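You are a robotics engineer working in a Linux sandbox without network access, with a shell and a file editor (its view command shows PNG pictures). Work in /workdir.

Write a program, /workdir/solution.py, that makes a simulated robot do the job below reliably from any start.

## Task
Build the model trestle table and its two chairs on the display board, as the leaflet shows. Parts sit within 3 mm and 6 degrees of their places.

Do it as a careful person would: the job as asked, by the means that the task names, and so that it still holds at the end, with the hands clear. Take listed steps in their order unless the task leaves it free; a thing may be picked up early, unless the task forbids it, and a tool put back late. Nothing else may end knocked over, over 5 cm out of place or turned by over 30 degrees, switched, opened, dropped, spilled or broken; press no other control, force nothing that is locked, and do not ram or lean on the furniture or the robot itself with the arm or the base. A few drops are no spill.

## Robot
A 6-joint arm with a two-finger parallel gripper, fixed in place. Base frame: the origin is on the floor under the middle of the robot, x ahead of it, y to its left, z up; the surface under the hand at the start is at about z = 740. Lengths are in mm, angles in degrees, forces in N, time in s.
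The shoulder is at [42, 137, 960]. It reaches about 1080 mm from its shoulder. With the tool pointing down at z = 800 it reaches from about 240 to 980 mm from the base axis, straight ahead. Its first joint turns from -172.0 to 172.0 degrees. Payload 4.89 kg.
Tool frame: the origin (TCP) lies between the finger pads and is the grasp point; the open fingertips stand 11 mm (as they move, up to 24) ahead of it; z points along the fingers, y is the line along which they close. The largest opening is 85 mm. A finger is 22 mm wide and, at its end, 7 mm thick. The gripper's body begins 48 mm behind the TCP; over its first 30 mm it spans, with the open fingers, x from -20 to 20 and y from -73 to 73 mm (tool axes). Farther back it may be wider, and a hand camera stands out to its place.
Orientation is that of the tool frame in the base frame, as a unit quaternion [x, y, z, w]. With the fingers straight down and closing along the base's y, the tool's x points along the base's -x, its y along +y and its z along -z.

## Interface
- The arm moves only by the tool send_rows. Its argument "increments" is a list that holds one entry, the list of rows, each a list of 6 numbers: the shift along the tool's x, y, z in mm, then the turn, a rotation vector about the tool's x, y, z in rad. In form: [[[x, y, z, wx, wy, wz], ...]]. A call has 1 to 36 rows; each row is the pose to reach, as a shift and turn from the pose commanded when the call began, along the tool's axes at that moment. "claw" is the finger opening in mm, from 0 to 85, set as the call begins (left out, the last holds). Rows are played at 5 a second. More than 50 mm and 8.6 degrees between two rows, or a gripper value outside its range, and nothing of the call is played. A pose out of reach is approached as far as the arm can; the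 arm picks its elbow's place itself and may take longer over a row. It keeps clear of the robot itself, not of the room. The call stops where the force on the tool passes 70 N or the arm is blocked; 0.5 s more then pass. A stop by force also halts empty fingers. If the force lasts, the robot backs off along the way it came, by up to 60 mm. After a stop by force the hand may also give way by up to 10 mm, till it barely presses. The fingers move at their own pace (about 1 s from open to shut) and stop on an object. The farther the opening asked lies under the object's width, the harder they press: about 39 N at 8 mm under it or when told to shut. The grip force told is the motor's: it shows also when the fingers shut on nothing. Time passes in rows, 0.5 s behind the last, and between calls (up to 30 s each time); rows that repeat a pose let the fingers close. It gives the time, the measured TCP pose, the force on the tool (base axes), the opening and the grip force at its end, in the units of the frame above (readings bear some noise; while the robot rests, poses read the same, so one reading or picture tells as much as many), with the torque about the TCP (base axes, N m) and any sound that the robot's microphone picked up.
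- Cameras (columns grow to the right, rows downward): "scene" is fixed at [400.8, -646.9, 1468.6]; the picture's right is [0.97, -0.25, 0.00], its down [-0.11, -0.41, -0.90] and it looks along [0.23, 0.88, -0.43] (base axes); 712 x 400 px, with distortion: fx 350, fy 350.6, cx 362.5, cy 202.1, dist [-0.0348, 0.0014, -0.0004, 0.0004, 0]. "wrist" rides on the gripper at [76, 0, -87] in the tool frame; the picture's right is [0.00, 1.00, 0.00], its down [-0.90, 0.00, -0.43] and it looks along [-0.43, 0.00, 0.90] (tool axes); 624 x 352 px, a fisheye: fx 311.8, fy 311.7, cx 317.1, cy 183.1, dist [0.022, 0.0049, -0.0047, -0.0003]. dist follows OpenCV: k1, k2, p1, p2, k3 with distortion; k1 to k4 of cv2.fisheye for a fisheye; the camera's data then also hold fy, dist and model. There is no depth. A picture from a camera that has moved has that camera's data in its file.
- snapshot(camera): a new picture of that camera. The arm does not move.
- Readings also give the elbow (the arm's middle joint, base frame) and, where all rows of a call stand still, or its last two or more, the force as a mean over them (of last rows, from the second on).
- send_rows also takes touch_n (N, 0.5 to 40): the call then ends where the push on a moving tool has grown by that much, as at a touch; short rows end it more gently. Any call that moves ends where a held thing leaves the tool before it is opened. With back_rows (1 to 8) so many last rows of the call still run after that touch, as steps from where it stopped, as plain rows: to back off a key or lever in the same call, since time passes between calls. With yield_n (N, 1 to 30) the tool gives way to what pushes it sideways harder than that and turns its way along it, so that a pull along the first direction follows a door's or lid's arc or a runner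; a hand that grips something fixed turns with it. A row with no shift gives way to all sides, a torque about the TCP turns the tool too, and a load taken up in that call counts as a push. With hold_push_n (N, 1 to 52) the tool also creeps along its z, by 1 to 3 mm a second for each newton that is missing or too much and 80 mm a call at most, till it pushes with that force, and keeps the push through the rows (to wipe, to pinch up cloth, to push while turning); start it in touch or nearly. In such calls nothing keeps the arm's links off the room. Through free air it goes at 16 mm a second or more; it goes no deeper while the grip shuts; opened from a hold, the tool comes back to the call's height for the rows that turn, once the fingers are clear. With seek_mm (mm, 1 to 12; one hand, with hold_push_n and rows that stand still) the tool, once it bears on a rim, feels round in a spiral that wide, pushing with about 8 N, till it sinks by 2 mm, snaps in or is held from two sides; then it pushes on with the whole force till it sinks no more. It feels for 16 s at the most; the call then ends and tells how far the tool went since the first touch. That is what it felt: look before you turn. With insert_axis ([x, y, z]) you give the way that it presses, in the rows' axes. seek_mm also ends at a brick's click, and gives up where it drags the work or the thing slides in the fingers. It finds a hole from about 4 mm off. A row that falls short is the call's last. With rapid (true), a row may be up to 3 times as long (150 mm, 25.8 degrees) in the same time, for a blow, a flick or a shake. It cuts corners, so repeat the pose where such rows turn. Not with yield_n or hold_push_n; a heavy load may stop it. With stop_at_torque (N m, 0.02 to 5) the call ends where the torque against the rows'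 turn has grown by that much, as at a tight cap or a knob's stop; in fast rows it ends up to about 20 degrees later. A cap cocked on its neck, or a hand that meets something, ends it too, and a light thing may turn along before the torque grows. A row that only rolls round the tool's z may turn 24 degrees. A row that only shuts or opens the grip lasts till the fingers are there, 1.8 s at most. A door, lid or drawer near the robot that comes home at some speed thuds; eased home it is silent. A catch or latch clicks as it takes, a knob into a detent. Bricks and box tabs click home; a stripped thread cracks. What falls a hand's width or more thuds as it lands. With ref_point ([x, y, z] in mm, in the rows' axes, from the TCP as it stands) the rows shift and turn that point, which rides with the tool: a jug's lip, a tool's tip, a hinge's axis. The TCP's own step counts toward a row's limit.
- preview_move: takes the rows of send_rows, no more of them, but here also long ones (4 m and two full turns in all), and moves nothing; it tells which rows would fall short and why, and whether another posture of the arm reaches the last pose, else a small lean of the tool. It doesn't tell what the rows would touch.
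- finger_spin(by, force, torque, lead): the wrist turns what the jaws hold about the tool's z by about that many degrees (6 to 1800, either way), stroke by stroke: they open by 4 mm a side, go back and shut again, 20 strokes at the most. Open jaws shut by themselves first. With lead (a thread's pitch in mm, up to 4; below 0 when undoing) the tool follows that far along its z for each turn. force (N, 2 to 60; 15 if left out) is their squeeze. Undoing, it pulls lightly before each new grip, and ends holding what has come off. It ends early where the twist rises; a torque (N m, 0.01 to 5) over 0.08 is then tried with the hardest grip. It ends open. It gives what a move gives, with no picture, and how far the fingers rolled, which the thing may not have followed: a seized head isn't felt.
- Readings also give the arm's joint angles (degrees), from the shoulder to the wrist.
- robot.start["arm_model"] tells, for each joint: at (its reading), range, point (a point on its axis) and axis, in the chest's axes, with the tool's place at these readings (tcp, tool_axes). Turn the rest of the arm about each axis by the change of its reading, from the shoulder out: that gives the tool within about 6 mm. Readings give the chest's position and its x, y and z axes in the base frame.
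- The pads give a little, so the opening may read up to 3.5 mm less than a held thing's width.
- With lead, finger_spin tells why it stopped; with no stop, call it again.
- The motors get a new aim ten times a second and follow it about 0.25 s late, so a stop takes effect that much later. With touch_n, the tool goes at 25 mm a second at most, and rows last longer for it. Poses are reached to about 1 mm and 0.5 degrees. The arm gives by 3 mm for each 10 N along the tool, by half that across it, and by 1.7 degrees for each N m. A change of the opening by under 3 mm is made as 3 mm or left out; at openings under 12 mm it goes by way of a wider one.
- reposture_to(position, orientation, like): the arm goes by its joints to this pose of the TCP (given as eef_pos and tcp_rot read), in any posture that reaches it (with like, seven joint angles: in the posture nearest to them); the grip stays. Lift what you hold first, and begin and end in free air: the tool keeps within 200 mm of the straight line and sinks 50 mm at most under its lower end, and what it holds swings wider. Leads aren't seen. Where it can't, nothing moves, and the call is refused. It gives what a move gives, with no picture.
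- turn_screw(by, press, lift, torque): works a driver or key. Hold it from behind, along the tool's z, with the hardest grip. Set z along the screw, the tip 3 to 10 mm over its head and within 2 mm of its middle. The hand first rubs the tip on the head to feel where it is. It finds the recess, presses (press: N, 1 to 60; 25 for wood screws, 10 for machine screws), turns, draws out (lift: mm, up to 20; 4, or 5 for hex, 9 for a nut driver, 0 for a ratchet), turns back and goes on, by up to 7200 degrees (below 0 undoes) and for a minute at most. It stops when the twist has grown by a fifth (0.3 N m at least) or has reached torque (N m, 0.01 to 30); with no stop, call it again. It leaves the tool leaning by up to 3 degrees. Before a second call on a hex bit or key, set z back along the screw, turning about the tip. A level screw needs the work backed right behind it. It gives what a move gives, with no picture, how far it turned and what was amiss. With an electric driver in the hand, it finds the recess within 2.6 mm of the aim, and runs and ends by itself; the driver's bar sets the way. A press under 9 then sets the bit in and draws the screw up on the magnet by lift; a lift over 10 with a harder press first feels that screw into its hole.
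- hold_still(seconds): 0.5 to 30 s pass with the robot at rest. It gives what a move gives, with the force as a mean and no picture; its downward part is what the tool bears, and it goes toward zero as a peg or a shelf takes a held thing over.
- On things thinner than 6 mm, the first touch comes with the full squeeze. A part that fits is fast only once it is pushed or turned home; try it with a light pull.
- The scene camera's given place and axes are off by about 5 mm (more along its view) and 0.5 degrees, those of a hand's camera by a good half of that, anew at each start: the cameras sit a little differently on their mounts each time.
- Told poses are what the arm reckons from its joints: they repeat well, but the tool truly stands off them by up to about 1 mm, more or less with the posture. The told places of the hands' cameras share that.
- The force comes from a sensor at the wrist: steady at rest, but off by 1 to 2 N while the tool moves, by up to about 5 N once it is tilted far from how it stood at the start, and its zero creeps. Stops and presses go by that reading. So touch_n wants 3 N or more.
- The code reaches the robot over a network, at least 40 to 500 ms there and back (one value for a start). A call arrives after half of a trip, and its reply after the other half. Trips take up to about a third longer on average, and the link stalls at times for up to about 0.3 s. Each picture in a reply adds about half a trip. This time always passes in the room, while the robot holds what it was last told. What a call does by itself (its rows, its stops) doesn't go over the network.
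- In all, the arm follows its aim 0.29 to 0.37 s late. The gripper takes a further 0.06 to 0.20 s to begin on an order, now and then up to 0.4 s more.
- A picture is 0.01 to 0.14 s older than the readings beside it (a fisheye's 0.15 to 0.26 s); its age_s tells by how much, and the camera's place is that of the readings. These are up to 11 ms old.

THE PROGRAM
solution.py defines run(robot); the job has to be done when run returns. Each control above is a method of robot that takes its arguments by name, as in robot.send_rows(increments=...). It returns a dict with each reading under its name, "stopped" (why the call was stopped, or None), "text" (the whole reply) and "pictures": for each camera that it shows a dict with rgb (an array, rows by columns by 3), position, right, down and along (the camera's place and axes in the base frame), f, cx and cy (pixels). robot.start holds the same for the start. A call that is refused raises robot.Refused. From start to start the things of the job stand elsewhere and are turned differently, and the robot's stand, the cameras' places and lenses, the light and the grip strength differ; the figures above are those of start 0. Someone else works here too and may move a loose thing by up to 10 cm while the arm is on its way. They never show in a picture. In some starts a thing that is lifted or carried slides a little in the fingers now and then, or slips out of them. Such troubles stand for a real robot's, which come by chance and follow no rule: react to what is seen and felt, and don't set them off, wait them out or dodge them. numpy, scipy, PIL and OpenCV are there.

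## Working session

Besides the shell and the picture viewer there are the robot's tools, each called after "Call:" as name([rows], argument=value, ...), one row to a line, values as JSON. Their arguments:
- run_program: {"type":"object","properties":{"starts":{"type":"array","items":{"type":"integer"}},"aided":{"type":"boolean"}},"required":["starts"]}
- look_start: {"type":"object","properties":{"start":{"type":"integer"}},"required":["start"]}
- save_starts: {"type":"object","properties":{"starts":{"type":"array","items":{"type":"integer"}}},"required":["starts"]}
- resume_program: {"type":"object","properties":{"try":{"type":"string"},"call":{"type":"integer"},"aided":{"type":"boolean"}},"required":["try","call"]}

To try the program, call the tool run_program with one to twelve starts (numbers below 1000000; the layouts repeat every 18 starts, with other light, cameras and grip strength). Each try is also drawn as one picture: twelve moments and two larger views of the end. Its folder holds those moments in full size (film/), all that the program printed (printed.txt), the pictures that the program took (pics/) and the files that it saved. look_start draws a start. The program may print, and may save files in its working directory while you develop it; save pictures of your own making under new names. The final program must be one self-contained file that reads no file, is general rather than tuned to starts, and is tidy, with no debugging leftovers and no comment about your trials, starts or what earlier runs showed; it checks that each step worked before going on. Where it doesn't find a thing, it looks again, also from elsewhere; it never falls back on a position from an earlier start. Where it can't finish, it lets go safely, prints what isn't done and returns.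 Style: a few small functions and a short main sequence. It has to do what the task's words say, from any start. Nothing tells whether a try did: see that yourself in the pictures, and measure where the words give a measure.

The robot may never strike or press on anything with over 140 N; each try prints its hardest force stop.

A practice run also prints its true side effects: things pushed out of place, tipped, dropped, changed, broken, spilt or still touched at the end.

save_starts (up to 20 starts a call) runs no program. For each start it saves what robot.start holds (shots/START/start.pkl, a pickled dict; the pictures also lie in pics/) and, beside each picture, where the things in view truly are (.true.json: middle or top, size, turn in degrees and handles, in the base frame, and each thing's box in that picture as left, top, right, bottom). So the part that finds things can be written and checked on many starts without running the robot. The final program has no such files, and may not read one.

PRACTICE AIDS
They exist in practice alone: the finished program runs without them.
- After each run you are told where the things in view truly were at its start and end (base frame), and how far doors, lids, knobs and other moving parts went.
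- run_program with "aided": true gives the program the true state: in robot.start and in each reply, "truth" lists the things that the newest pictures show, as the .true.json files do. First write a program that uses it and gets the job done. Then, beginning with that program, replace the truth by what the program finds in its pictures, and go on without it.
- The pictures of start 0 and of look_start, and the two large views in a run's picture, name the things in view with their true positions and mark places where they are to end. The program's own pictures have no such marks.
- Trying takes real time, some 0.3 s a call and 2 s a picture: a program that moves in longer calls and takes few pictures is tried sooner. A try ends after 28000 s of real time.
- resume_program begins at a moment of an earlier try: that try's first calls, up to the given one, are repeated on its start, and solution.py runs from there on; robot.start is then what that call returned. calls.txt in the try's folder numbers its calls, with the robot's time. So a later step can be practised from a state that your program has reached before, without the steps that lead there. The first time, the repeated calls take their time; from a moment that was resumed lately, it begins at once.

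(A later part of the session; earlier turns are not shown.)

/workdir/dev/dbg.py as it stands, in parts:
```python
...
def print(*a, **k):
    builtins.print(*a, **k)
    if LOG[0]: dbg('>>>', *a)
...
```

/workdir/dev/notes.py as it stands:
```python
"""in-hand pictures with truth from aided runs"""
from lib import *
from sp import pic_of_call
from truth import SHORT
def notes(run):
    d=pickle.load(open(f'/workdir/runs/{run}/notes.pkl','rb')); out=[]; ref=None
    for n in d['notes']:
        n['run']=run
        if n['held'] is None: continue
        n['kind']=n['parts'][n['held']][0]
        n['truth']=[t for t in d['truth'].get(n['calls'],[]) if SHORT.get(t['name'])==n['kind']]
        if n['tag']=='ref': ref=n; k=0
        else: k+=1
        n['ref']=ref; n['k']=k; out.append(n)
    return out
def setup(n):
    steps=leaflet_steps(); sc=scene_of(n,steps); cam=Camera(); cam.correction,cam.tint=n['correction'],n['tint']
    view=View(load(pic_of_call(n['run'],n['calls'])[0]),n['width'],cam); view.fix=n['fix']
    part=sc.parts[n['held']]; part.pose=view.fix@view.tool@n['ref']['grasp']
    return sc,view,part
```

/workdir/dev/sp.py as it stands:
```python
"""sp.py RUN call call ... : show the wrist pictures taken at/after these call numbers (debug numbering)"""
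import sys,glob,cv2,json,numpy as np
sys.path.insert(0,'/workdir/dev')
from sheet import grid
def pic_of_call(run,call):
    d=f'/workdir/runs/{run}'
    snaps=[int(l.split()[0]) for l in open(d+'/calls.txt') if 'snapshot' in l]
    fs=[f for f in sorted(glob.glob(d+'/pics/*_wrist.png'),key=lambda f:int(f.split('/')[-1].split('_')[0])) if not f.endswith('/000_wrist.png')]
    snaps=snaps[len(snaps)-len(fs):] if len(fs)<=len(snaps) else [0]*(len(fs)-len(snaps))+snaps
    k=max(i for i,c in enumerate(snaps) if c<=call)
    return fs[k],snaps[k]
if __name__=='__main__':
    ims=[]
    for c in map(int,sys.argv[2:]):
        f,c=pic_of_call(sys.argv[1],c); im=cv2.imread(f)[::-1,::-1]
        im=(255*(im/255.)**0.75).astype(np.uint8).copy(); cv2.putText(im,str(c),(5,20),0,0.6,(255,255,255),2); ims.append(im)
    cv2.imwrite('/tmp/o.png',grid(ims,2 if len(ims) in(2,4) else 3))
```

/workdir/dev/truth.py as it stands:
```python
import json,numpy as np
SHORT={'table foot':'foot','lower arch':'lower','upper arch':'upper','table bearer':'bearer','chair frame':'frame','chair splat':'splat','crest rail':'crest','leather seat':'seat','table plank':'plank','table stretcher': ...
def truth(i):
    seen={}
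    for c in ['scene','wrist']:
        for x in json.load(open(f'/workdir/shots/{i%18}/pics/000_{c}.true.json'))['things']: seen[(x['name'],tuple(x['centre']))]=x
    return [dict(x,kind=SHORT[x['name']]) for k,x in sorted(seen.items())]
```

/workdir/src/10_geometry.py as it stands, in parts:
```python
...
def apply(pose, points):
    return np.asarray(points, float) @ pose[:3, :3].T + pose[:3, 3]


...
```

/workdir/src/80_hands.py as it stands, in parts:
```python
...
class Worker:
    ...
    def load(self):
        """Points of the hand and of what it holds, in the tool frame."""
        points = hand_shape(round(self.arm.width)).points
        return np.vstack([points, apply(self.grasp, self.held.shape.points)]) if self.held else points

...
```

Call:
run_program(starts=[25,26,27,29,30,32,34,35,19,22,23,31], aided=true)

```text
start 25: the program ran to its end; ended at 1640 s after 702 calls; force stops 0; side effects: none; picture: runs/018_start25/film.png
truly, at the start (base frame, mm): table foot middle [606.0, 178.0, 750.0], turned 49.0 degrees; lower arch middle [667.0, 79.0, 766.0], turned -16.0 degrees; upper arch middle [885.0, 232.0, 753.0], turned 119.0 degrees; table bearer middle [531.0, 299.0, 755.0], turned 72.0 degrees; chair frame middle [915.0, 394.0, 769.0], turned 27.0 degrees; chair splat middle [797.0, 374.0, 776.0], turned -41.0 degrees; crest rail middle [485.0, 227.0, 748.0], turned 141.0 degrees; leather seat middle [1002.0, 274.0, 747.0], turned 19.0 degrees; table foot middle [850.0, 115.0, 750.0], turned -69.0 degrees; lower arch middle [830.0, -24.0, 766.0], turned 46.0 degrees; upper arch middle [745.0, 42.0, 759.0], turned 125.0 degrees; table bearer middle [222.0, 494.0, 748.0], turned -137.0 degrees; chair frame middle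 [829.0, 507.0, 769.0], turned 171.0 degrees; chair splat middle [870.0, 311.0, 776.0], turned -41.0 degrees; crest rail middle [697.0, 226.0, 748.0], turned -123.0 degrees; leather seat middle [736.0, 111.0, 747.0], turned -177.0 degrees
truly, at the end (base frame, mm): table foot middle [610.0, 401.0, 764.0], turned 135.0 degrees; lower arch middle [611.0, 402.0, 792.0], turned -45.0 degrees; chair frame middle [672.0, 490.0, 777.0], turned -45.0 degrees; chair splat middle [687.0, 505.0, 830.0], turned -45.0 degrees; crest rail middle [687.0, 505.0, 864.0], turned 135.0 degrees; leather seat middle [669.0, 487.0, 809.0], turned -45.0 degrees; table foot middle [500.0, 511.0, 764.0], turned -45.0 degrees; lower arch middle [501.0, 512.0, 792.0], turned 135.0 degrees; table bearer middle [611.0, 402.0, 843.0], turned 135.0 degrees; chair frame middle [590.0, 573.0, 777.0], turned -45.0 degrees; chair splat middle [605.0, 588.0, 830.0], turned -45.0 degrees; crest rail middle [605.0, 588.0, 864.0], turned -45.0 degrees; leather seat middle [587.0, 569.0, 809.0], turned 135.0 degrees; table stretcher middle [556.0, 457.0, 800.0], turned 135.0 degrees; table plank middle [556.0, 457.0, 848.0], turned 135.0 degrees; table plank middle [589.0, 490.0, 848.0], turned 135.0 degrees
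a plank is not in its place
no way was found to move the plank aside
no way was found to move the plank aside
no way was found to move the plank aside
no way was found to move the plank aside
no way was found to move the plank aside
no way was found to move the plank aside
no way was found to move the plank aside
stopped: the plank could not be fitted
not built in: plank

start 26: the program ran to its end; ended at 1059 s after 467 calls; force stops 0; side effects: none; picture: runs/018_start26/film.png
truly, at the start (base frame, mm): table foot middle [473.0, 312.0, 750.0], turned -120.0 degrees; lower arch middle [779.0, 601.0, 766.0], turned -136.0 degrees; upper arch middle [789.0, 212.0, 759.0], turned -101.0 degrees; table bearer middle [397.0, 445.0, 760.0], turned 61.0 degrees; chair frame middle [669.0, 383.0, 769.0], turned 155.0 degrees; chair splat middle [790.0, 488.0, 776.0], turned -49.0 degrees; crest rail middle [603.0, 231.0, 748.0], turned 140.0 degrees; leather seat middle [636.0, 314.0, 747.0], turned -45.0 degrees; table foot middle [689.0, 172.0, 750.0], turned -101.0 degrees; lower arch middle [533.0, 357.0, 766.0], turned -15.0 degrees; upper arch middle [908.0, 298.0, 760.0], turned 106.0 degrees; table bearer middle [251.0, 524.0, 748.0], turned -134.0 degrees; chair frame middle [751.0, 316.0, 769.0], turned -32.0 degrees; chair splat middle [853.0, 416.0, 776.0], turned -49.0 degrees; crest rail middle [576.0, 279.0, 748.0], turned 47.0 degrees; leather seat middle [858.0, 295.0, 747.0], turned -138.0 degrees
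truly, at the end (base frame, mm): table bearer middle [575.0, 508.0, 843.0], turned 135.0 degrees; chair frame middle [637.0, 597.0, 777.0], turned -45.0 degrees; chair splat middle [651.0, 612.0, 830.0], turned -45.0 degrees; crest rail middle [651.0, 613.0, 864.0], turned 135.0 degrees; leather seat middle [551.0, 676.0, 809.0], turned -45.0 degrees; chair frame middle [555.0, 679.0, 777.0], turned -45.0 degrees; chair splat middle [570.0, 694.0, 830.0], turned -45.0 degrees; crest rail middle [570.0, 693.0, 864.0], turned 136.0 degrees; leather seat middle [634.0, 594.0, 809.0], turned -45.0 degrees; table plank middle [520.0, 563.0, 848.0], turned 136.0 degrees; table plank middle [552.0, 595.0, 848.0], turned 136.0 degrees; table plank middle [487.0, 530.0, 848.0], turned 136.0 degrees; display board middle [542.0, 585.0, 751.0], turned -45.0 degrees; short batten rest middle [408.0, 466.0, 746.0], turned -29.0 degrees; long batten rest middle [284.0, 790.0, 746.0], turned -45.0 degrees; parts block middle [799.0, 432.0, 749.0], turned -49.0 degrees
the upper is not where it was seen
the table and both chairs are built

start 27: the program ran to its end; ended at 1254 s after 496 calls; force stops 0; side effects: none; picture: runs/018_start27/film.png
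truly, at the start (base frame, mm): table foot middle [529.0, 296.0, 750.0], turned -125.0 degrees; lower arch middle [613.0, 314.0, 766.0], turned -151.0 degrees; upper arch middle [916.0, 462.0, 759.0], turned 172.0 degrees; table bearer middle [395.0, 378.0, 748.0], turned -133.0 degrees; chair frame middle [687.0, 339.0, 769.0], turned -42.0 degrees; chair splat middle [790.0, 459.0, 776.0], turned -32.0 degrees; crest rail middle [722.0, 608.0, 748.0], turned -64.0 degrees; leather seat middle [904.0, 575.0, 747.0], turned -163.0 degrees; table foot middle [829.0, 75.0, 750.0], turned -166.0 degrees; lower arch middle [686.0, 201.0, 766.0], turned 153.0 degrees; upper arch middle [955.0, 355.0, 759.0], turned 8.0 degrees; table bearer middle [437.0, 397.0, 760.0], turned 51.0 degrees; chair frame middle [808.0, 205.0, 769.0], turned 86.0 degrees; chair splat middle [871.0, 408.0, 776.0], turned -32.0 degrees; crest rail middle [722.0, 266.0, 748.0], turned -11.0 degrees; leather seat middle [919.0, 211.0, 747.0], turned 115.0 degrees
truly, at the end (base frame, mm): table foot middle [500.0, 582.0, 764.0], turned -45.0 degrees; lower arch middle [611.0, 472.0, 792.0], turned -45.0 degrees; table bearer middle [611.0, 472.0, 843.0], turned -45.0 degrees; chair frame middle [590.0, 644.0, 777.0], turned -45.0 degrees; chair splat middle [605.0, 659.0, 830.0], turned -45.0 degrees; crest rail middle [605.0, 659.0, 864.0], turned -45.0 degrees; leather seat middle [669.0, 558.0, 809.0], turned 135.0 degrees; table foot middle [611.0, 472.0, 764.0], turned -45.0 degrees; lower arch middle [500.0, 582.0, 792.0], turned 135.0 degrees; chair frame middle [672.0, 561.0, 777.0], turned -45.0 degrees; chair splat middle [689.0, 579.0, 831.0], turned -45.0 degrees; crest rail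 middle [692.0, 582.0, 864.0], turned -44.0 degrees; leather seat middle [587.0, 640.0, 809.0], turned 135.0 degrees; table stretcher middle [556.0, 527.0, 800.0], turned 135.0 degrees; table plank middle [557.0, 527.0, 848.0], turned 135.0 degrees; table plank middle [589.0, 559.0, 848.0], turned 135.0 degrees
the table and both chairs are built

start 29: the program ran to its end; ended at 1466 s after 604 calls; force stops 0; side effects: none; picture: runs/018_start29/film.png
truly, at the start (base frame, mm): table foot middle [467.0, 268.0, 750.0], turned 54.0 degrees; lower arch middle [507.0, 310.0, 766.0], turned -136.0 degrees; upper arch middle [424.0, 376.0, 759.0], turned 14.0 degrees; table bearer middle [241.0, 549.0, 748.0], turned 77.0 degrees; chair frame middle [677.0, 275.0, 769.0], turned -52.0 degrees; chair splat middle [684.0, 484.0, 776.0], turned -11.0 degrees; crest rail middle [859.0, 238.0, 748.0], turned -35.0 degrees; leather seat middle [680.0, 94.0, 747.0], turned 29.0 degrees; table foot middle [591.0, 167.0, 750.0], turned -112.0 degrees; lower arch middle [540.0, 383.0, 766.0], turned -128.0 degrees; upper arch middle [728.0, 147.0, 759.0], turned 40.0 degrees; table bearer middle [600.0, 663.0, 748.0], turned -120.0 degrees; chair frame middle [613.0, 338.0, 769.0], turned 134.0 degrees; chair splat middle [778.0, 465.0, 776.0], turned -11.0 degrees; crest rail middle [359.0, 357.0, 748.0], turned 5.0 degrees; leather seat middle [867.0, 513.0, 747.0], turned -142.0 degrees
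truly, at the end (base frame, mm): table foot middle [505.0, 507.0, 764.0], turned 135.0 degrees; lower arch middle [505.0, 507.0, 792.0], turned -45.0 degrees; upper arch middle [506.0, 508.0, 824.0], turned -45.0 degrees; table bearer middle [396.0, 619.0, 844.0], turned 135.0 degrees; chair frame middle [484.0, 679.0, 777.0], turned -46.0 degrees; chair splat middle [501.0, 696.0, 831.0], turned -46.0 degrees; crest rail middle [582.0, 613.0, 865.0], turned -45.0 degrees; table foot middle [394.0, 617.0, 764.0], turned -45.0 degrees; lower arch middle [394.0, 617.0, 792.0], turned -45.0 degrees; upper arch middle [395.0, 618.0, 824.0], turned 134.0 degrees; table bearer middle [507.0, 508.0, 844.0], turned -45.0 degrees; chair splat middle [581.0, 613.0, 831.0], turned -45.0 degrees; crest rail middle [505.0, 700.0, 864.0], turned -46.0 degrees; table stretcher middle [450.0, 562.0, 800.0], turned 135.0 degrees; table plank middle [451.0, 564.0, 849.0], turned 135.0 degrees; table plank middle [522.0, 636.0, 821.0], turned 135.0 degrees
the bearer is not where it was seen
the plank has slipped from the fingers
the plank was not gripped as planned
stopped: no plank was found
not built in: plank

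start 30: the program ran to its end; ended at 1146 s after 553 calls; force stops 0; side effects: none; picture: runs/018_start30/film.png
truly, at the start (base frame, mm): table foot middle [564.0, 87.0, 750.0], turned -129.0 degrees; lower arch middle [615.0, 140.0, 766.0], turned 114.0 degrees; upper arch middle [474.0, 169.0, 759.0], turned -132.0 degrees; table bearer middle [342.0, 285.0, 748.0], turned 52.0 degrees; chair frame middle [651.0, 251.0, 769.0], turned -21.0 degrees; chair splat middle [768.0, 329.0, 776.0], turned -47.0 degrees; crest rail middle [671.0, 525.0, 748.0], turned -34.0 degrees; leather seat middle [863.0, 311.0, 747.0], turned -43.0 degrees; table foot middle [716.0, 36.0, 750.0], turned 162.0 degrees; lower arch middle [499.0, 233.0, 766.0], turned -114.0 degrees; upper arch middle [768.0, 133.0, 759.0], turned -139.0 degrees; table bearer middle [401.0, 354.0, 760.0], turned 38.0 degrees; chair frame middle [810.0, 562.0, 769.0], turned -77.0 degrees; chair splat middle [834.0, 259.0, 776.0], turned -47.0 degrees; crest rail middle [884.0, 144.0, 748.0], turned 41.0 degrees; leather seat middle [695.0, 156.0, 747.0], turned 138.0 degrees
truly, at the end (base frame, mm): table foot middle [465.0, 476.0, 764.0], turned -45.0 degrees; table bearer middle [575.0, 366.0, 843.0], turned -45.0 degrees; chair frame middle [554.0, 538.0, 777.0], turned -45.0 degrees; chair splat middle [651.0, 471.0, 830.0], turned -44.0 degrees; crest rail middle [651.0, 470.0, 864.0], turned -44.0 degrees; leather seat middle [633.0, 453.0, 809.0], turned -45.0 degrees; chair frame middle [637.0, 455.0, 777.0], turned -45.0 degrees; chair splat middle [569.0, 553.0, 830.0], turned -45.0 degrees; crest rail middle [569.0, 553.0, 864.0], turned -45.0 degrees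; leather seat middle [551.0, 535.0, 809.0], turned 135.0 degrees; table plank middle [487.0, 389.0, 848.0], turned 135.0 degrees; table plank middle [553.0, 454.0, 848.0], turned 135.0 degrees; table plank middle [520.0, 422.0, 848.0], turned 135.0 degrees; display board middle [542.0, 443.0, 751.0], turned -45.0 degrees; short batten rest middle [380.0, 338.0, 746.0], turned -52.0 degrees; long batten rest middle [299.0, 638.0, 746.0], turned -33.0 degrees
the bearer is not where it was seen
the table and both chairs are built

start 32: the program ran to its end; ended at 1082 s after 464 calls; force stops 0; side effects: none; picture: runs/018_start32/film.png
truly, at the start (base frame, mm): table foot middle [487.0, 290.0, 750.0], turned 120.0 degrees; lower arch middle [841.0, 428.0, 766.0], turned 93.0 degrees; upper arch middle [772.0, 136.0, 759.0], turned 91.0 degrees; table bearer middle [358.0, 364.0, 756.0], turned -103.0 degrees; chair frame middle [591.0, 345.0, 769.0], turned -96.0 degrees; chair splat middle [715.0, 444.0, 776.0], turned -46.0 degrees; crest rail middle [535.0, 207.0, 748.0], turned 114.0 degrees; leather seat middle [680.0, 209.0, 747.0], turned -128.0 degrees; table foot middle [625.0, 133.0, 750.0], turned 83.0 degrees; lower arch middle [938.0, 397.0, 766.0], turned -71.0 degrees; upper arch middle [718.0, 258.0, 759.0], turned -114.0 degrees; table bearer middle [360.0, 477.0, 757.0], turned 49.0 degrees; chair frame middle [890.0, 247.0, 769.0], turned 74.0 degrees; chair splat middle [782.0, 374.0, 776.0], turned -46.0 degrees; crest rail middle [738.0, 67.0, 748.0], turned -117.0 degrees; leather seat middle [834.0, 180.0, 747.0], turned 83.0 degrees
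truly, at the end (base frame, mm): table foot middle [429.0, 582.0, 764.0], turned 135.0 degrees; table bearer middle [539.0, 472.0, 843.0], turned -45.0 degrees; chair frame middle [519.0, 644.0, 777.0], turned -45.0 degrees; chair splat middle [534.0, 659.0, 830.0], turned -45.0 degrees; crest rail middle [534.0, 658.0, 864.0], turned 135.0 degrees; leather seat middle [598.0, 559.0, 809.0], turned 135.0 degrees; table foot middle [539.0, 472.0, 764.0], turned 135.0 degrees; chair frame middle [601.0, 562.0, 777.0], turned -45.0 degrees; chair splat middle [619.0, 579.0, 831.0], turned -45.0 degrees; crest rail middle [622.0, 582.0, 864.0], turned -44.0 degrees; leather seat middle [517.0, 641.0, 809.0], turned 135.0 degrees; table plank middle [484.0, 527.0, 848.0], turned 135.0 degrees; table plank middle [516.0, 559.0, 848.0], turned 135.0 degrees; table plank middle [451.0, 494.0, 848.0], turned 135.0 degrees; display board middle [507.0, 549.0, 751.0], turned -45.0 degrees; short batten rest middle [396.0, 410.0, 746.0], turned -35.0 degrees
the table and both chairs are built

start 34: the program ran to its end; ended at 1167 s after 508 calls; force stops 0; side effects: none; picture: runs/018_start34/film.png
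truly, at the start (base frame, mm): table foot middle [543.0, 167.0, 750.0], turned 53.0 degrees; lower arch middle [553.0, 252.0, 766.0], turned 30.0 degrees; upper arch middle [659.0, 372.0, 759.0], turned -60.0 degrees; table bearer middle [400.0, 222.0, 748.0], turned 33.0 degrees; chair frame middle [619.0, 290.0, 769.0], turned -49.0 degrees; chair splat middle [737.0, 373.0, 776.0], turned -45.0 degrees; crest rail middle [444.0, 254.0, 748.0], turned 151.0 degrees; leather seat middle [859.0, 375.0, 747.0], turned -3.0 degrees; table foot middle [696.0, 21.0, 750.0], turned -18.0 degrees; lower arch middle [711.0, 506.0, 766.0], turned -94.0 degrees; upper arch middle [786.0, 401.0, 759.0], turned -28.0 degrees; table bearer middle [387.0, 356.0, 760.0], turned 43.0 degrees; chair frame middle [713.0, 212.0, 769.0], turned 46.0 degrees; chair splat middle [805.0, 305.0, 776.0], turned -45.0 degrees; crest rail middle [830.0, 129.0, 748.0], turned -17.0 degrees; leather seat middle [652.0, 142.0, 747.0], turned 112.0 degrees
truly, at the end (base frame, mm): table foot middle [430.0, 512.0, 764.0], turned 135.0 degrees; table bearer middle [540.0, 401.0, 843.0], turned 135.0 degrees; chair frame middle [519.0, 573.0, 777.0], turned -45.0 degrees; chair splat middle [534.0, 588.0, 830.0], turned -46.0 degrees; crest rail middle [534.0, 588.0, 864.0], turned 134.0 degrees; leather seat middle [517.0, 570.0, 809.0], turned -44.0 degrees; table foot middle [539.0, 401.0, 764.0], turned -45.0 degrees; chair frame middle [601.0, 491.0, 777.0], turned -45.0 degrees; chair splat middle [617.0, 505.0, 830.0], turned -45.0 degrees; crest rail middle [617.0, 505.0, 864.0], turned -46.0 degrees; leather seat middle [598.0, 488.0, 809.0], turned 135.0 degrees; table plank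 middle [485.0, 456.0, 848.0], turned 135.0 degrees; table plank middle [517.0, 489.0, 848.0], turned 135.0 degrees; table plank middle [452.0, 424.0, 848.0], turned 135.0 degrees; display board middle [507.0, 479.0, 751.0], turned -45.0 degrees; short batten rest middle [369.0, 340.0, 746.0], turned -47.0 degrees
the fingers met something beside the upper
the fingers met something beside the upper
the table and both chairs are built

start 35: the program ran to its end; ended at 1687 s after 678 calls; force stops 0; side effects: none; picture: runs/018_start35/film.png
truly, at the start (base frame, mm): table foot middle [576.0, 259.0, 750.0], turned 38.0 degrees; lower arch middle [688.0, 245.0, 766.0], turned -48.0 degrees; upper arch middle [766.0, 600.0, 759.0], turned -93.0 degrees; table bearer middle [579.0, 200.0, 748.0], turned 44.0 degrees; chair frame middle [671.0, 403.0, 769.0], turned -45.0 degrees; chair splat middle [763.0, 502.0, 776.0], turned -45.0 degrees; crest rail middle [522.0, 398.0, 748.0], turned -73.0 degrees; leather seat middle [834.0, 234.0, 747.0], turned 162.0 degrees; table foot middle [682.0, 154.0, 750.0], turned 51.0 degrees; lower arch middle [870.0, 346.0, 766.0], turned -76.0 degrees; upper arch middle [689.0, 317.0, 759.0], turned 104.0 degrees; table bearer middle [300.0, 544.0, 755.0], turned 76.0 degrees; chair frame middle [458.0, 359.0, 769.0], turned -177.0 degrees; chair splat middle [831.0, 434.0, 776.0], turned -45.0 degrees; crest rail middle [590.0, 331.0, 748.0], turned -91.0 degrees; leather seat middle [965.0, 524.0, 747.0], turned 169.0 degrees
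truly, at the end (base frame, mm): table foot middle [575.0, 507.0, 764.0], turned 135.0 degrees; lower arch middle [464.0, 617.0, 792.0], turned -45.0 degrees; upper arch middle [576.0, 508.0, 824.0], turned 135.0 degrees; table bearer middle [466.0, 618.0, 844.0], turned 135.0 degrees; chair frame middle [555.0, 679.0, 777.0], turned -45.0 degrees; chair splat middle [569.0, 694.0, 830.0], turned -45.0 degrees; crest rail middle [569.0, 694.0, 864.0], turned -45.0 degrees; leather seat middle [552.0, 675.0, 809.0], turned 135.0 degrees; table foot middle [464.0, 617.0, 764.0], turned 135.0 degrees; lower arch middle [576.0, 507.0, 792.0], turned -45.0 degrees; table bearer middle [577.0, 509.0, 844.0], turned 135.0 degrees; chair frame middle [637.0, 597.0, 777.0], turned -45.0 degrees; chair splat middle [652.0, 612.0, 830.0], turned -45.0 degrees; crest rail middle [652.0, 612.0, 864.0], turned -45.0 degrees; leather seat middle [634.0, 594.0, 809.0], turned 135.0 degrees; table stretcher middle [520.0, 562.0, 800.0], turned 136.0 degrees
the frame is not where it was seen
the lower is not where it was seen
the lower is not where it was seen
no way was found to move the plank aside
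no way was found to move the plank aside
no way was found to move the plank aside
no way was found to move the plank aside
no way was found to move the plank aside
no way was found to move the plank aside
stopped: the plank could not be fitted
not built in: plank, plank

start 19: the program ran to its end; ended at 1154 s after 482 calls; force stops 0; side effects: none; picture: runs/018_start19/film.png
truly, at the start (base frame, mm): table foot middle [792.0, 159.0, 750.0], turned 166.0 degrees; lower arch middle [499.0, 332.0, 766.0], turned 127.0 degrees; upper arch middle [820.0, 508.0, 759.0], turned 76.0 degrees; table bearer middle [287.0, 469.0, 748.0], turned 45.0 degrees; chair frame middle [637.0, 375.0, 769.0], turned -125.0 degrees; chair splat middle [772.0, 479.0, 776.0], turned -45.0 degrees; crest rail middle [575.0, 315.0, 748.0], turned -163.0 degrees; leather seat middle [900.0, 464.0, 747.0], turned 88.0 degrees; table foot middle [641.0, 216.0, 750.0], turned 42.0 degrees; lower arch middle [571.0, 222.0, 766.0], turned 44.0 degrees; upper arch middle [740.0, 267.0, 759.0], turned 144.0 degrees; table bearer middle [339.0, 513.0, 758.0], turned 77.0 degrees; chair frame middle [730.0, 337.0, 769.0], turned -45.0 degrees; chair splat middle [840.0, 412.0, 776.0], turned -45.0 degrees; crest rail middle [660.0, 257.0, 748.0], turned 117.0 degrees; table stretcher middle [214.0, 707.0, 756.0], turned -51.0 degrees
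truly, at the end (base frame, mm): table foot middle [575.0, 507.0, 764.0], turned 135.0 degrees; lower arch middle [465.0, 618.0, 792.0], turned 135.0 degrees; chair frame middle [637.0, 597.0, 777.0], turned -45.0 degrees; chair splat middle [570.0, 694.0, 830.0], turned -45.0 degrees; crest rail middle [652.0, 612.0, 864.0], turned 135.0 degrees; leather seat middle [551.0, 676.0, 809.0], turned 135.0 degrees; table foot middle [465.0, 618.0, 764.0], turned 135.0 degrees; lower arch middle [574.0, 507.0, 792.0], turned 135.0 degrees; table bearer middle [575.0, 507.0, 843.0], turned 135.0 degrees; chair frame middle [554.0, 679.0, 777.0], turned -45.0 degrees; chair splat middle [652.0, 612.0, 830.0], turned -45.0 degrees; crest rail middle [569.0, 693.0, 864.0], turned 135.0 degrees; leather seat middle [634.0, 594.0, 809.0], turned 135.0 degrees; table stretcher middle [520.0, 562.0, 800.0], turned 135.0 degrees; table plank middle [520.0, 563.0, 848.0], turned 135.0 degrees; table plank middle [552.0, 595.0, 848.0], turned 135.0 degrees
the fingers met something beside the bearer
the fingers met something beside the bearer
the table and both chairs are built

start 22: the program ran to its end; ended at 1124 s after 517 calls; force stops 0; side effects: none; picture: runs/018_start22/film.png
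truly, at the start (base frame, mm): table foot middle [474.0, -283.0, 750.0], turned -45.0 degrees; lower arch middle [872.0, -433.0, 766.0], turned 49.0 degrees; upper arch middle [389.0, -546.0, 759.0], turned -177.0 degrees; table bearer middle [692.0, -24.0, 748.0], turned 120.0 degrees; chair frame middle [660.0, -647.0, 769.0], turned 179.0 degrees; chair splat middle [692.0, -489.0, 776.0], turned -135.0 degrees; crest rail middle [542.0, -354.0, 748.0], turned -20.0 degrees; leather seat middle [426.0, -584.0, 747.0], turned 57.0 degrees; table foot middle [371.0, -385.0, 750.0], turned -45.0 degrees; lower arch middle [571.0, -194.0, 766.0], turned 154.0 degrees; upper arch middle [466.0, -590.0, 761.0], turned -123.0 degrees; table bearer middle [684.0, -174.0, 760.0], turned 141.0 degrees; chair frame middle [555.0, -609.0, 769.0], turned 46.0 degrees; chair splat middle [624.0, -557.0, 776.0], turned -135.0 degrees; crest rail middle [536.0, -427.0, 748.0], turned 105.0 degrees; leather seat middle [393.0, -475.0, 747.0], turned -43.0 degrees
truly, at the end (base frame, mm): table foot middle [829.0, -182.0, 764.0], turned 45.0 degrees; lower arch middle [718.0, -292.0, 792.0], turned -135.0 degrees; table bearer middle [829.0, -181.0, 843.0], turned 45.0 degrees; chair frame middle [891.0, -272.0, 777.0], turned -135.0 degrees; chair splat middle [906.0, -287.0, 830.0], turned -135.0 degrees; crest rail middle [906.0, -287.0, 864.0], turned 45.0 degrees; leather seat middle [806.0, -350.0, 809.0], turned 45.0 degrees; table foot middle [719.0, -292.0, 764.0], turned 45.0 degrees; lower arch middle [829.0, -181.0, 792.0], turned -135.0 degrees; table bearer middle [719.0, -292.0, 843.0], turned 45.0 degrees; chair frame middle [809.0, -354.0, 777.0], turned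 -135.0 degrees; chair splat middle [824.0, -369.0, 830.0], turned -135.0 degrees; crest rail middle [824.0, -369.0, 864.0], turned 46.0 degrees; leather seat middle [888.0, -269.0, 809.0], turned 45.0 degrees; table stretcher middle [774.0, -237.0, 800.0], turned -135.0 degrees; table plank middle [774.0, -236.0, 848.0], turned -135.0 degrees
the crest is not where it was seen
the upper is not where it was seen
the table and both chairs are built

start 23: the program ran to its end; ended at 1248 s after 544 calls; force stops 0; side effects: none; picture: runs/018_start23/film.png
truly, at the start (base frame, mm): table foot middle [533.0, 307.0, 750.0], turned 65.0 degrees; lower arch middle [408.0, 337.0, 766.0], turned 14.0 degrees; upper arch middle [614.0, 182.0, 759.0], turned -48.0 degrees; table bearer middle [325.0, 419.0, 760.0], turned 49.0 degrees; chair frame middle [795.0, 644.0, 769.0], turned 48.0 degrees; chair splat middle [737.0, 444.0, 776.0], turned -45.0 degrees; crest rail middle [441.0, 379.0, 748.0], turned 150.0 degrees; leather seat middle [864.0, 197.0, 747.0], turned -137.0 degrees; table foot middle [727.0, 76.0, 750.0], turned -32.0 degrees; lower arch middle [885.0, 328.0, 766.0], turned 29.0 degrees; upper arch middle [668.0, 141.0, 759.0], turned -43.0 degrees; table bearer middle [241.0, 535.0, 748.0], turned -114.0 degrees; chair frame middle [772.0, 231.0, 769.0], turned 48.0 degrees; chair splat middle [805.0, 376.0, 776.0], turned -45.0 degrees; crest rail middle [651.0, 243.0, 748.0], turned -19.0 degrees; leather seat middle [896.0, 444.0, 747.0], turned 135.0 degrees
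truly, at the end (base frame, mm): table bearer middle [429.0, 582.0, 843.0], turned 135.0 degrees; chair frame middle [601.0, 562.0, 777.0], turned -45.0 degrees; chair splat middle [534.0, 659.0, 830.0], turned -45.0 degrees; crest rail middle [617.0, 576.0, 864.0], turned 135.0 degrees; leather seat middle [517.0, 641.0, 809.0], turned 135.0 degrees; table bearer middle [541.0, 472.0, 843.0], turned 135.0 degrees; chair frame middle [519.0, 644.0, 777.0], turned -45.0 degrees; chair splat middle [617.0, 576.0, 830.0], turned -45.0 degrees; crest rail middle [534.0, 659.0, 864.0], turned -45.0 degrees; leather seat middle [599.0, 559.0, 809.0], turned 135.0 degrees; table plank middle [452.0, 494.0, 848.0], turned 135.0 degrees; table plank middle [518.0, 560.0, 848.0], turned 135.0 degrees; table plank middle [485.0, 527.0, 848.0], turned 135.0 degrees; display board middle [507.0, 549.0, 751.0], turned -45.0 degrees; short batten rest middle [340.0, 437.0, 746.0], turned -41.0 degrees; parts block middle [749.0, 389.0, 749.0], turned -45.0 degrees
the bearer is not where it was seen
the bearer is not where it was seen
the table and both chairs are built

start 31: the program ran to its end; ended at 510 s after 219 calls; force stops 0; side effects: none; picture: runs/018_start31/film.png
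truly, at the start (base frame, mm): table foot middle [632.0, 190.0, 750.0], turned 137.0 degrees; lower arch middle [601.0, 254.0, 766.0], turned 140.0 degrees; upper arch middle [716.0, 463.0, 759.0], turned -144.0 degrees; table bearer middle [340.0, 360.0, 760.0], turned 32.0 degrees; chair frame middle [865.0, 155.0, 769.0], turned 37.0 degrees; chair splat middle [730.0, 370.0, 776.0], turned -50.0 degrees; crest rail middle [615.0, 71.0, 748.0], turned -139.0 degrees; leather seat middle [745.0, 166.0, 747.0], turned 44.0 degrees; table foot middle [459.0, 263.0, 750.0], turned -51.0 degrees; lower arch middle [723.0, 74.0, 766.0], turned -130.0 degrees; upper arch middle [844.0, 371.0, 759.0], turned -149.0 degrees; table bearer middle [381.0, 385.0, 760.0], turned 32.0 degrees; chair frame middle [724.0, 543.0, 769.0], turned 126.0 degrees; chair splat middle [792.0, 297.0, 776.0], turned -50.0 degrees; crest rail middle [917.0, 115.0, 748.0], turned 71.0 degrees; leather seat middle [555.0, 197.0, 747.0], turned 139.0 degrees
truly, at the end (base frame, mm): table foot middle [632.0, 190.0, 750.0], turned 137.0 degrees; lower arch middle [601.0, 254.0, 766.0], turned 140.0 degrees; upper arch middle [720.0, 466.0, 760.0], turned -143.0 degrees; table bearer middle [340.0, 360.0, 760.0], turned 32.0 degrees; chair frame middle [519.0, 573.0, 777.0], turned -45.0 degrees; chair splat middle [710.0, 441.0, 765.0], turned -36.0 degrees; crest rail middle [615.0, 71.0, 748.0], turned -139.0 degrees; leather seat middle [598.0, 487.0, 809.0], turned -45.0 degrees; table foot middle [459.0, 263.0, 750.0], turned -51.0 degrees; lower arch middle [723.0, 74.0, 766.0], turned -130.0 degrees; upper arch middle [844.0, 371.0, 759.0], turned -149.0 degrees; table bearer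 middle [381.0, 385.0, 760.0], turned 32.0 degrees; chair frame middle [601.0, 491.0, 777.0], turned -45.0 degrees; chair splat middle [534.0, 588.0, 830.0], turned -45.0 degrees; crest rail middle [917.0, 115.0, 748.0], turned 71.0 degrees; leather seat middle [516.0, 570.0, 809.0], turned 135.0 degrees
the splat has slipped from the fingers
stopped: no splat was found
not built in: splat, crest, crest, foot, foot, lower, lower, stretcher, upper, upper, bearer, bearer, plank, plank, plank
```

```bash
cd /workdir && for r in 27 32 29; do echo == $r; awk '/=== step 4/,/=== step 8/' runs/018_start$r/log.txt | grep -E "plan|insert|harder|verify|SLID|under (splat)|SOUND" | cut -c1-135 | sed 's/stopped in row/row/'; done; grep -E "verify" runs/018_start27/log.txt | tail -7 | cut -c1-130
```

```text
== 27
[112] plan splat [   0.      0.     51.03  127.29 -127.29    0.  ] 51.8 65.8 1.52 0.0
[122] insert err [ 0.02 -0.09 -0.15 -0.   -0.03 -0.02] [-0.2  0.   1.2] [-0.05, -0.04, 0.01] row 12: None
[126] verify [ 0.25 -0.9   0.12 -1.35 -0.05  0.01] 0.57 offset 0.95 home 0.5 0.23
[164] plan splat [   0.     -0.55   49.24 -124.73  124.73    5.45] 51.8 65.8 1.93 0.0
[174] insert err [-0.72 -0.18 -8.13 -0.15 -0.03  0.01] [-0.1 -0.9  1.4] [0.09, 0.03, 0.02] row 8:  None
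[177] insert err [-1.14 -0.28 -8.58  0.16 -0.18 -0.09] [-0.5 -0.8  1. ] [0.13, -0.03, 0.01] row 7:  None
[180] insert err [ 0.02  0.05 -0.67 -0.23  0.11  0.39] [-0.5 -1.   1.1] [0.15, -0.02, 0.02] row 13: None
[184] verify [-0.34 -1.3   0.76 -1.08  0.14 -0.39] 0.63 offset 1.69 home 0.57 0.18
[188] plan crest [  0.     0.    20.46 127.29 127.29   0.  ] 58.4 72.4 2.16 0.0
[195] under splat [ 0.04  0.37  0.   -0.01  0.   -0.01] 0.51 tilt 0.01
[197] under splat [-0.08  0.38  0.01 -0.01 -0.    0.01] 0.53 tilt 0.02
[198] insert err [-0.52  0.84 -1.02  0.12 -0.11  0.04] [ 0.1 -0.5  1. ] [0.06, 0.02, -0.01] row 12: None
[199] under splat [-0.36  0.11 -0.   -0.   -0.01  0.07] 0.51 tilt 0.02
[202] under splat [-0.08  0.04 -0.   -0.   -0.    0.03] 0.52 tilt 0.03
[202] verify [ 0.45 -0.37  0.92  0.38  0.18 -0.07] 0.67 offset 1.24 home 0.38 0.19
[206] plan crest [   0.      0.     20.46  127.29 -127.29    0.  ] 58.4 72.4 1.94 0.0
[213] under splat [ 0.07  0.78  0.01 -0.01  0.   -0.03] 0.48 tilt 0.01
[215] under splat [ 0.05  0.35  0.01 -0.01  0.    0.01] 0.57 tilt 0.03
[216] insert err [-0.7   0.4  -0.76  0.01 -0.31  0.14] [-0.1 -0.2  1.2] [0.03, -0.01, -0.01] row 12: None
[217] under splat [ 0.01 -0.09 -0.01 -0.   -0.    0.01] 0.58 tilt 0.03
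[220] under splat [ 0.    0.13  0.   -0.   -0.    0.  ] 0.55 tilt 0.03
[220] verify [-0.37  0.58  0.97 -0.08 -0.01 -0.04] 0.74 offset 1.22 home 0.35 0.23
== 32
[120] plan splat [   0.      0.     51.03  127.29 -127.29    0.  ] 51.8 65.8 1.48 0.0
[130] insert err [-1.04  0.25 -7.74  0.08 -0.11 -0.4 ] [ 0.4 -0.4  0.6] [0.05, 0.07, -0.01] row 8:  None
[133] insert err [-0.02 -0.27 -0.23 -0.01  0.05  0.09] [-0.4 -0.6  4. ] [0.07, 0.05, 0.0]  None
[137] verify [ 0.09 -0.42 -0.84 -1.54  0.19 -0.27] 0.53 offset 1.69 home 0.48 0.26
[141] plan splat [   0.      0.     51.03  127.29 -127.29    0.  ] 51.8 65.8 1.5 0.0
[151] insert err [-0.28 -0.42  0.13  0.01  0.31 -0.01] [-0.1 -0.4  4.5] [-0.04, 0.09, -0.01]  None
[155] verify [ 0.32 -0.69 -0.92 -1.86  0.22  0.15] 0.48 offset 1.93 home 0.41 0.32
[159] plan crest [  0.     0.    20.46 127.29 127.29   0.  ] 58.4 72.4 1.67 0.0
[166] under splat [ 0.07  0.53  0.01 -0.02  0.   -0.01] 0.44 tilt 0.02
[168] under splat [ 0.05  0.13  0.   -0.01  0.    0.02] 0.51 tilt 0.02
[169] insert err [-0.22  0.13  0.06 -0.25  0.04  0.05] [ 0.1 -0.3  4.3] [-0.03, -0.03, -0.01]  None
[170] under splat [ 0.04  0.   -0.   -0.    0.    0.03] 0.49 tilt 0.02
[173] under splat [-0.07 -0.04 -0.   -0.   -0.    0.03] 0.44 tilt 0.02
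[173] verify [-0.03 -0.42 -0.44  0.59 -0.24 -0.22] 0.56 offset 0.8 home 0.57 0.13
[177] plan crest [  0.     0.    20.46 127.29 127.29   0.  ] 58.4 72.4 1.69 0.0
[184] under splat [ 0.1   0.59  0.01 -0.02  0.    0.03] 0.42 tilt 0.02
[186] SLID [-0.78  0.    0.73 -0.    2.91  0.01] 0.62 0.79
[186] under splat [ 0.04  0.09 -0.   -0.    0.    0.  ] 0.42 tilt 0.02
[187] insert err [-0.02 -0.2   1.01 -0.34 -0.11 -0.04] [ 1.3 -0.8  3.9] [0.05, 0.14, 0.01]  None
[188] under splat [ 0.13 -0.26 -0.    0.    0.    0.01] 0.46 tilt 0.02
[191] under splat [ 0.05 -0.02 -0.   -0.    0.    0.01] 0.43 tilt 0.02
[191] verify [-0.   -1.23 -1.12  0.31 -0.42 -0.06] 0.5 offset 1.88 home 0.5 0.22
== 29
[172] plan splat [   0.      0.     53.03  127.29 -127.29    0.  ] 51.8 65.8 1.6 0.0
[182] insert err [-0.87  0.39 -8.14 -0.08  0.33  0.06] [0.  0.1 1.5] [-0.03, 0.04, 0.02] row 8:  None
[185] insert err [-1.4   0.54 -8.18  0.16 -0.14  0.08] [0.1 0.  1.1] [-0.02, 0.03, 0.01] row 8:  None
[188] insert err [ 0.37 -0.27 -0.36 -0.43  0.39  0.2 ] [0.  0.3 1. ] [-0.06, 0.01, 0.02] row 12: None
[192] verify [-0.35 -1.33  0.09 -1.12  0.12 -0.2 ] 0.6 offset 1.46 home 0.55 0.23
[196] plan splat [   0.      0.     51.03  127.29 -127.29    0.  ] 51.8 65.8 1.63 0.0
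[206] insert err [ -0.3    0.39 -15.71   0.05   0.05   0.15] [-0.3  0.7  1.2] [-0.06, -0.08, 0.01] row 4:  None
[208] SLID [ 1.06 -0.09  4.66  0.02 -2.18  0.01] 0.22 0.28
[209] insert err [  0.16   0.12 -11.3   -0.14  -0.21   0.09] [-0.2  0.7  1.2] [-0.11, 0.0, 0.02] row 5:  None
[212] insert err [  0.26   0.24 -10.92  -0.08  -0.33   0.02] [0.2 0.8 1. ] [-0.07, -0.03, 0.01] row 5:  None
[215] insert err [  0.48  -0.45 -11.09  -0.28   0.28   0.04] [-0.2 -0.2  1.2] [-0.03, -0.05, 0.02] row 6:  None
[218] insert err [ -0.71   0.16 -11.22   0.37  -0.14  -0.14] [-0.3  0.3  1.3] [-0.07, -0.02, 0.03] row 5:  None
[221] insert err [ -0.08   0.67 -10.75  -0.26   0.07   0.25] [0.1 0.9 1.1] [-0.12, 0.07, 0.0] row 6:  None
[224] insert err [ -0.73  -0.21 -11.05   0.07  -0.3   -0.18] [0.9 1.  1.5] [-0.02, 0.06, 0.0] row 6:  None
[227] insert err [  0.26  -0.15 -11.35  -0.18  -0.07   0.35] [-0.4  0.3  1.3] [-0.03, -0.01, 0.02] row 7:  None
[235] plan splat [   0.      0.     51.03  127.29 -127.29    0.  ] 51.8 65.8 1.63 0.0
[245] insert err [-1.07  0.04 -8.41 -0.06 -0.    0.14] [-0.4  0.9  0.9] [-0.15, -0.04, 0.01] row 8:  None
[247] SLID [-0.8  -0.08  1.51 -0.04  2.39 -0.06] 0.53 0.57
[248] insert err [ 0.43  0.6   0.9   0.05 -0.09  0.14] [-0.1  0.4  3.9] [-0.08, 0.07, 0.02]  None
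[252] verify [-0.36  0.67 -1.93  0.21 -0.12 -0.3 ] 0.46 offset 2.18 home 0.52 0.34
[256] plan crest [   0.      0.     20.46  127.29 -127.29    0.  ] 58.4 72.4 1.88 0.0
[263] under splat [ 0.08  0.61  0.01 -0.02  0.    0.04] 0.46 tilt 0.02
[265] SLID [-0.67 -0.    0.95  0.12  3.   -0.08] 0.58 0.7
[265] under splat [ 0.04  0.23  0.   -0.01  0.   -0.01] 0.5 tilt 0.02
[266] insert err [ 0.54  0.43  0.02 -0.01 -0.    0.12] [-0.6  0.5  4.7] [-0.08, -0.04, 0.01]  None
[267] under splat [-0.04 -0.17 -0.    0.   -0.    0.03] 0.58 tilt 0.02
[270] under splat [ 0.04  0.04 -0.   -0.    0.   -0.04] 0.54 tilt 0.03
[270] verify [-0.37  1.28 -0.91  0.16  0.1  -0.37] 0.64 offset 1.76 home 0.55 0.27
[274] plan crest [   0.      0.     20.46  127.29 -127.29    0.  ] 58.4 72.4 1.79 0.0
[281] under splat [-0.05  0.19  0.   -0.01 -0.    0.03] 0.52 tilt 0.01
[283] under splat [-0.05  0.04  0.   -0.   -0.    0.05] 0.56 tilt 0.01
[284] insert err [-0.76  0.44 -1.11  0.12 -0.17 -0.06] [-0.4  1.   1.8] [-0.15, -0.04, 0.02] row 12: None
[285] under splat [-0.07  0.17 -0.   -0.01 -0.    0.02] 0.53 tilt 0.02
[288] under splat [ 0.07 -0.13 -0.    0.    0.    0.01] 0.47 tilt 0.02
[288] verify [ 0.04  0.32  0.76 -0.07  0.14 -0.25] 0.54 offset 0.97 home 0.52 0.12
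[471] verify [ 0.33 -0.23  0.1   0.04  0.12 -0.03] 0.77 offset 0.45 home 0.75 0.11
[475] verify [-0.38  0.29  0.09 -0.01  0.02 -0.  ] 0.78 offset 0.49 home 0.74 0.14
[479] verify [-0.07  0.23 -0.   -1.13  0.1   0.14] 0.67 offset 0.64 home 0.63 0.33
[483] verify [ 0.34 -0.8  -0.44  0.76 -0.12  0.88] 0.33 offset 1.62 home 0.2 0.07
[487] verify [ 0.5   0.95 -0.26  0.01 -0.11 -0.49] 0.84 offset 2.23 home 0.81 0.5
[491] verify [ 0.74  0.69 -0.32  0.22 -0.24 -0.48] 0.82 offset 2.14 home 0.76 0.94
[495] verify [ 0.09  1.25 -0.15  0.11 -0.09 -0.48] 0.89 offset 2.38 home 0.66 0.32
```

```bash
cd /workdir && cat > dev/hist.py <<'E'
"""hist.py RUN kinds: true board-frame place of parts on the board whenever it changes"""
from notes import *
run=sys.argv[1]; kinds=sys.argv[2].split(',')
d=pickle.load(open(f'/workdir/runs/{run}/notes.pkl','rb')); B=inv(d['notes'][-1]['board'])
last={}
for c,tr in sorted(d['truth'].items()):
    for t in tr:
        k=SHORT.get(t['name'])
        if k not in kinds: continue
        p=apply(B,t['centre'])
        if abs(p[0])>145 or abs(p[1])>125: continue
        key=(k,p[0]>0 if k!='plank' else round((p[1]+31.6)/46))
        if key not in last or np.linalg.norm(last[key][0]-p)>1.6 or abs(last[key][1]-t['tilt'])>1:
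            print(c,k,p.round(1),'tilt',t['tilt']); last[key]=(p,t['tilt'])
E
for r in 27 32; do echo == $r; python dev/hist.py 018_start$r splat,crest; grep "=== step" runs/018_start$r/log.txt | cut -d' ' -f1,4 | tr '\n' ' '; done
```

```text
== 27
119 splat [-59.1  98.6 119. ] tilt 1
121 splat [-58.4  96.5 103. ] tilt 1
123 splat [-58.4  96.5  91. ] tilt 2
126 splat [-58.4  96.5  90. ] tilt 0
171 splat [ 57.5  97.9 118.1] tilt 0
173 splat [ 57.5  96.5 103.1] tilt 2
181 splat [56.8 95.8 91.1] tilt 2
184 splat [56.8 95.8 91.1] tilt 0
195 crest [-57.8  95.8 152. ] tilt 0
197 crest [-58.5  96.5 136. ] tilt 0
199 crest [-59.2  97.2 125. ] tilt 0
213 crest [ 58.2  94.4 151.1] tilt 0
215 crest [ 56.8  95.8 136.1] tilt 1
217 crest [ 56.8  97.2 125.1] tilt 1
319 splat [ 56.8 100.   91.1] tilt 8
319 crest [ 56.8 104.3 124.1] tilt 8
[36] 0 [54] 1 [72] 2 [90] 3 [108] 4 [126] 5 [184] 6 [202] 7 [220] 8 [241] 9 [259] 10 [277] 11 [295] 12 [317] 13 [335] 14 [353] 15 [371] 16 [389] 17 [411] 18 [436] 19 [461] 20 == 32
127 splat [-58.9  97.  116.7] tilt 0
129 splat [-58.9  95.5 103.7] tilt 2
134 splat [-58.2  96.2  90.7] tilt 2
137 splat [-58.9  96.9  90.7] tilt 0
148 splat [ 57.8  96.2 119.7] tilt 1
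150 splat [ 57.1  96.9 102.7] tilt 2
152 splat [57.8 96.2 90.7] tilt 1
166 crest [-58.9  95.6 150.7] tilt 0
168 crest [-58.2  96.3 135.7] tilt 0
170 crest [-58.2  96.3 123.7] tilt 0
184 crest [ 57.8  96.3 150.7] tilt 0
186 crest [ 57.8  96.2 136.7] tilt 0
188 crest [ 58.5  95.5 124.7] tilt 3
191 crest [ 58.5  96.9 123.7] tilt 0
247 splat [ 57.8 100.4  90.7] tilt 8
247 crest [ 57.8 104.7 123.7] tilt 8
[36] 0 [54] 1 [72] 2 [94] 3 [116] 4 [137] 5 [155] 6 [173] 7 [191] 8 [209] 9 [227] 10 [245] 11 [263] 12 [285] 13 [303] 14 [321] 15 [339] 16 [357] 17 [379] 18 [404] 19 [429] 20 
```

```bash
cd /workdir && cat > /tmp/e.py <<'E'
import sys; sys.path.insert(0,'/workdir/dev')
from notes import *
for run,lo,hi in (('018_start27',220,321),('018_start32',191,249),('018_start29',288,604)):
    d=pickle.load(open(f'/workdir/runs/{run}/notes.pkl','rb')); B=inv(d['notes'][-1]['board']); s=[]
    for c,tr in sorted(d['truth'].items()):
        if lo<=c<=hi:
            ts=[(round(apply(B,t['centre'])[0]),t['tilt']) for t in tr if t['name']=='crest rail']
            if ts: s.append((c,sorted(ts)))
    prev=None
    for i,(c,ts) in enumerate(s):
        if any(t>2 for x,t in ts): print(run,s[max(0,i-3):i+1]); break
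E
python /tmp/e.py; grep -E "^\[(29[5-9]|3[01][0-9])\]" runs/018_start27/log.txt | grep -E "plan|insert|===" | cut -c1-130;  grep -E "^\[2[2-4][0-9]\]" runs/018_start32/log.txt | grep -E "plan|insert|===" | cut -c1-130; grep -E "===" runs/018_start29/log.txt | cut -d' ' -f1,4 | tr '\n' ' '
```

```text
018_start27 [(312, [(-59, 0), (57, 0)]), (314, [(-59, 0), (57, 0)]), (317, [(-59, 0), (57, 0)]), (319, [(-59, 0), (57, 8)])]
018_start32 [(240, [(-58, 0), (58, 0)]), (242, [(-58, 0), (58, 0)]), (245, [(-58, 0), (58, 0)]), (247, [(-58, 0), (58, 8)])]
018_start29 [(489, [(-59, 0), (58, 0)]), (494, [(-59, 0), (58, 0)]), (496, [(-59, 0), (58, 0)]), (499, [(-58, 8), (58, 1)])]
[295] === step 12 cpu 67
[303] plan stretcher [  0.     0.    26.27   0.   180.01   0.  ] 17.8 31.8 2.01 0.0
[313] insert err [-0.37  0.95 -0.21 -0.17 -0.1   0.11] [ 0.  -0.5  1.2] [0.15, 0.02, -0.01] stopped in row 21: None
[317] === step 13 cpu 70
[223] insert err [ 0.04  0.12  0.52 -0.11 -0.05  0.2 ] [-0.3 -0.7  4.5] [-0.08, 0.13, 0.02]  None
[227] === step 10 cpu 63
[231] plan lower [  0.     0.    41.17   0.   180.01   0.  ] 13.7 27.7 0.79 0.0
[241] insert err [ 0.04  0.53  0.65 -0.28  0.08  0.3 ] [-0.1 -1.2  4.5] [0.1, 0.07, 0.05]  None
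[245] === step 11 cpu 68
[249] plan lower [ -3.38   0.    35.6    0.   165.01   0.  ] 13.7 27.7 2.52 0.0
[36] 0 [54] 1 [128] 2 [146] 3 [168] 4 [192] 5 [252] 6 [270] 7 [288] 8 [309] 9 [327] 10 [345] 11 [363] 12 [385] 13 [403] 14 [421] 15 [439] 16 [457] 17 [479] 18 [536] 19 
```

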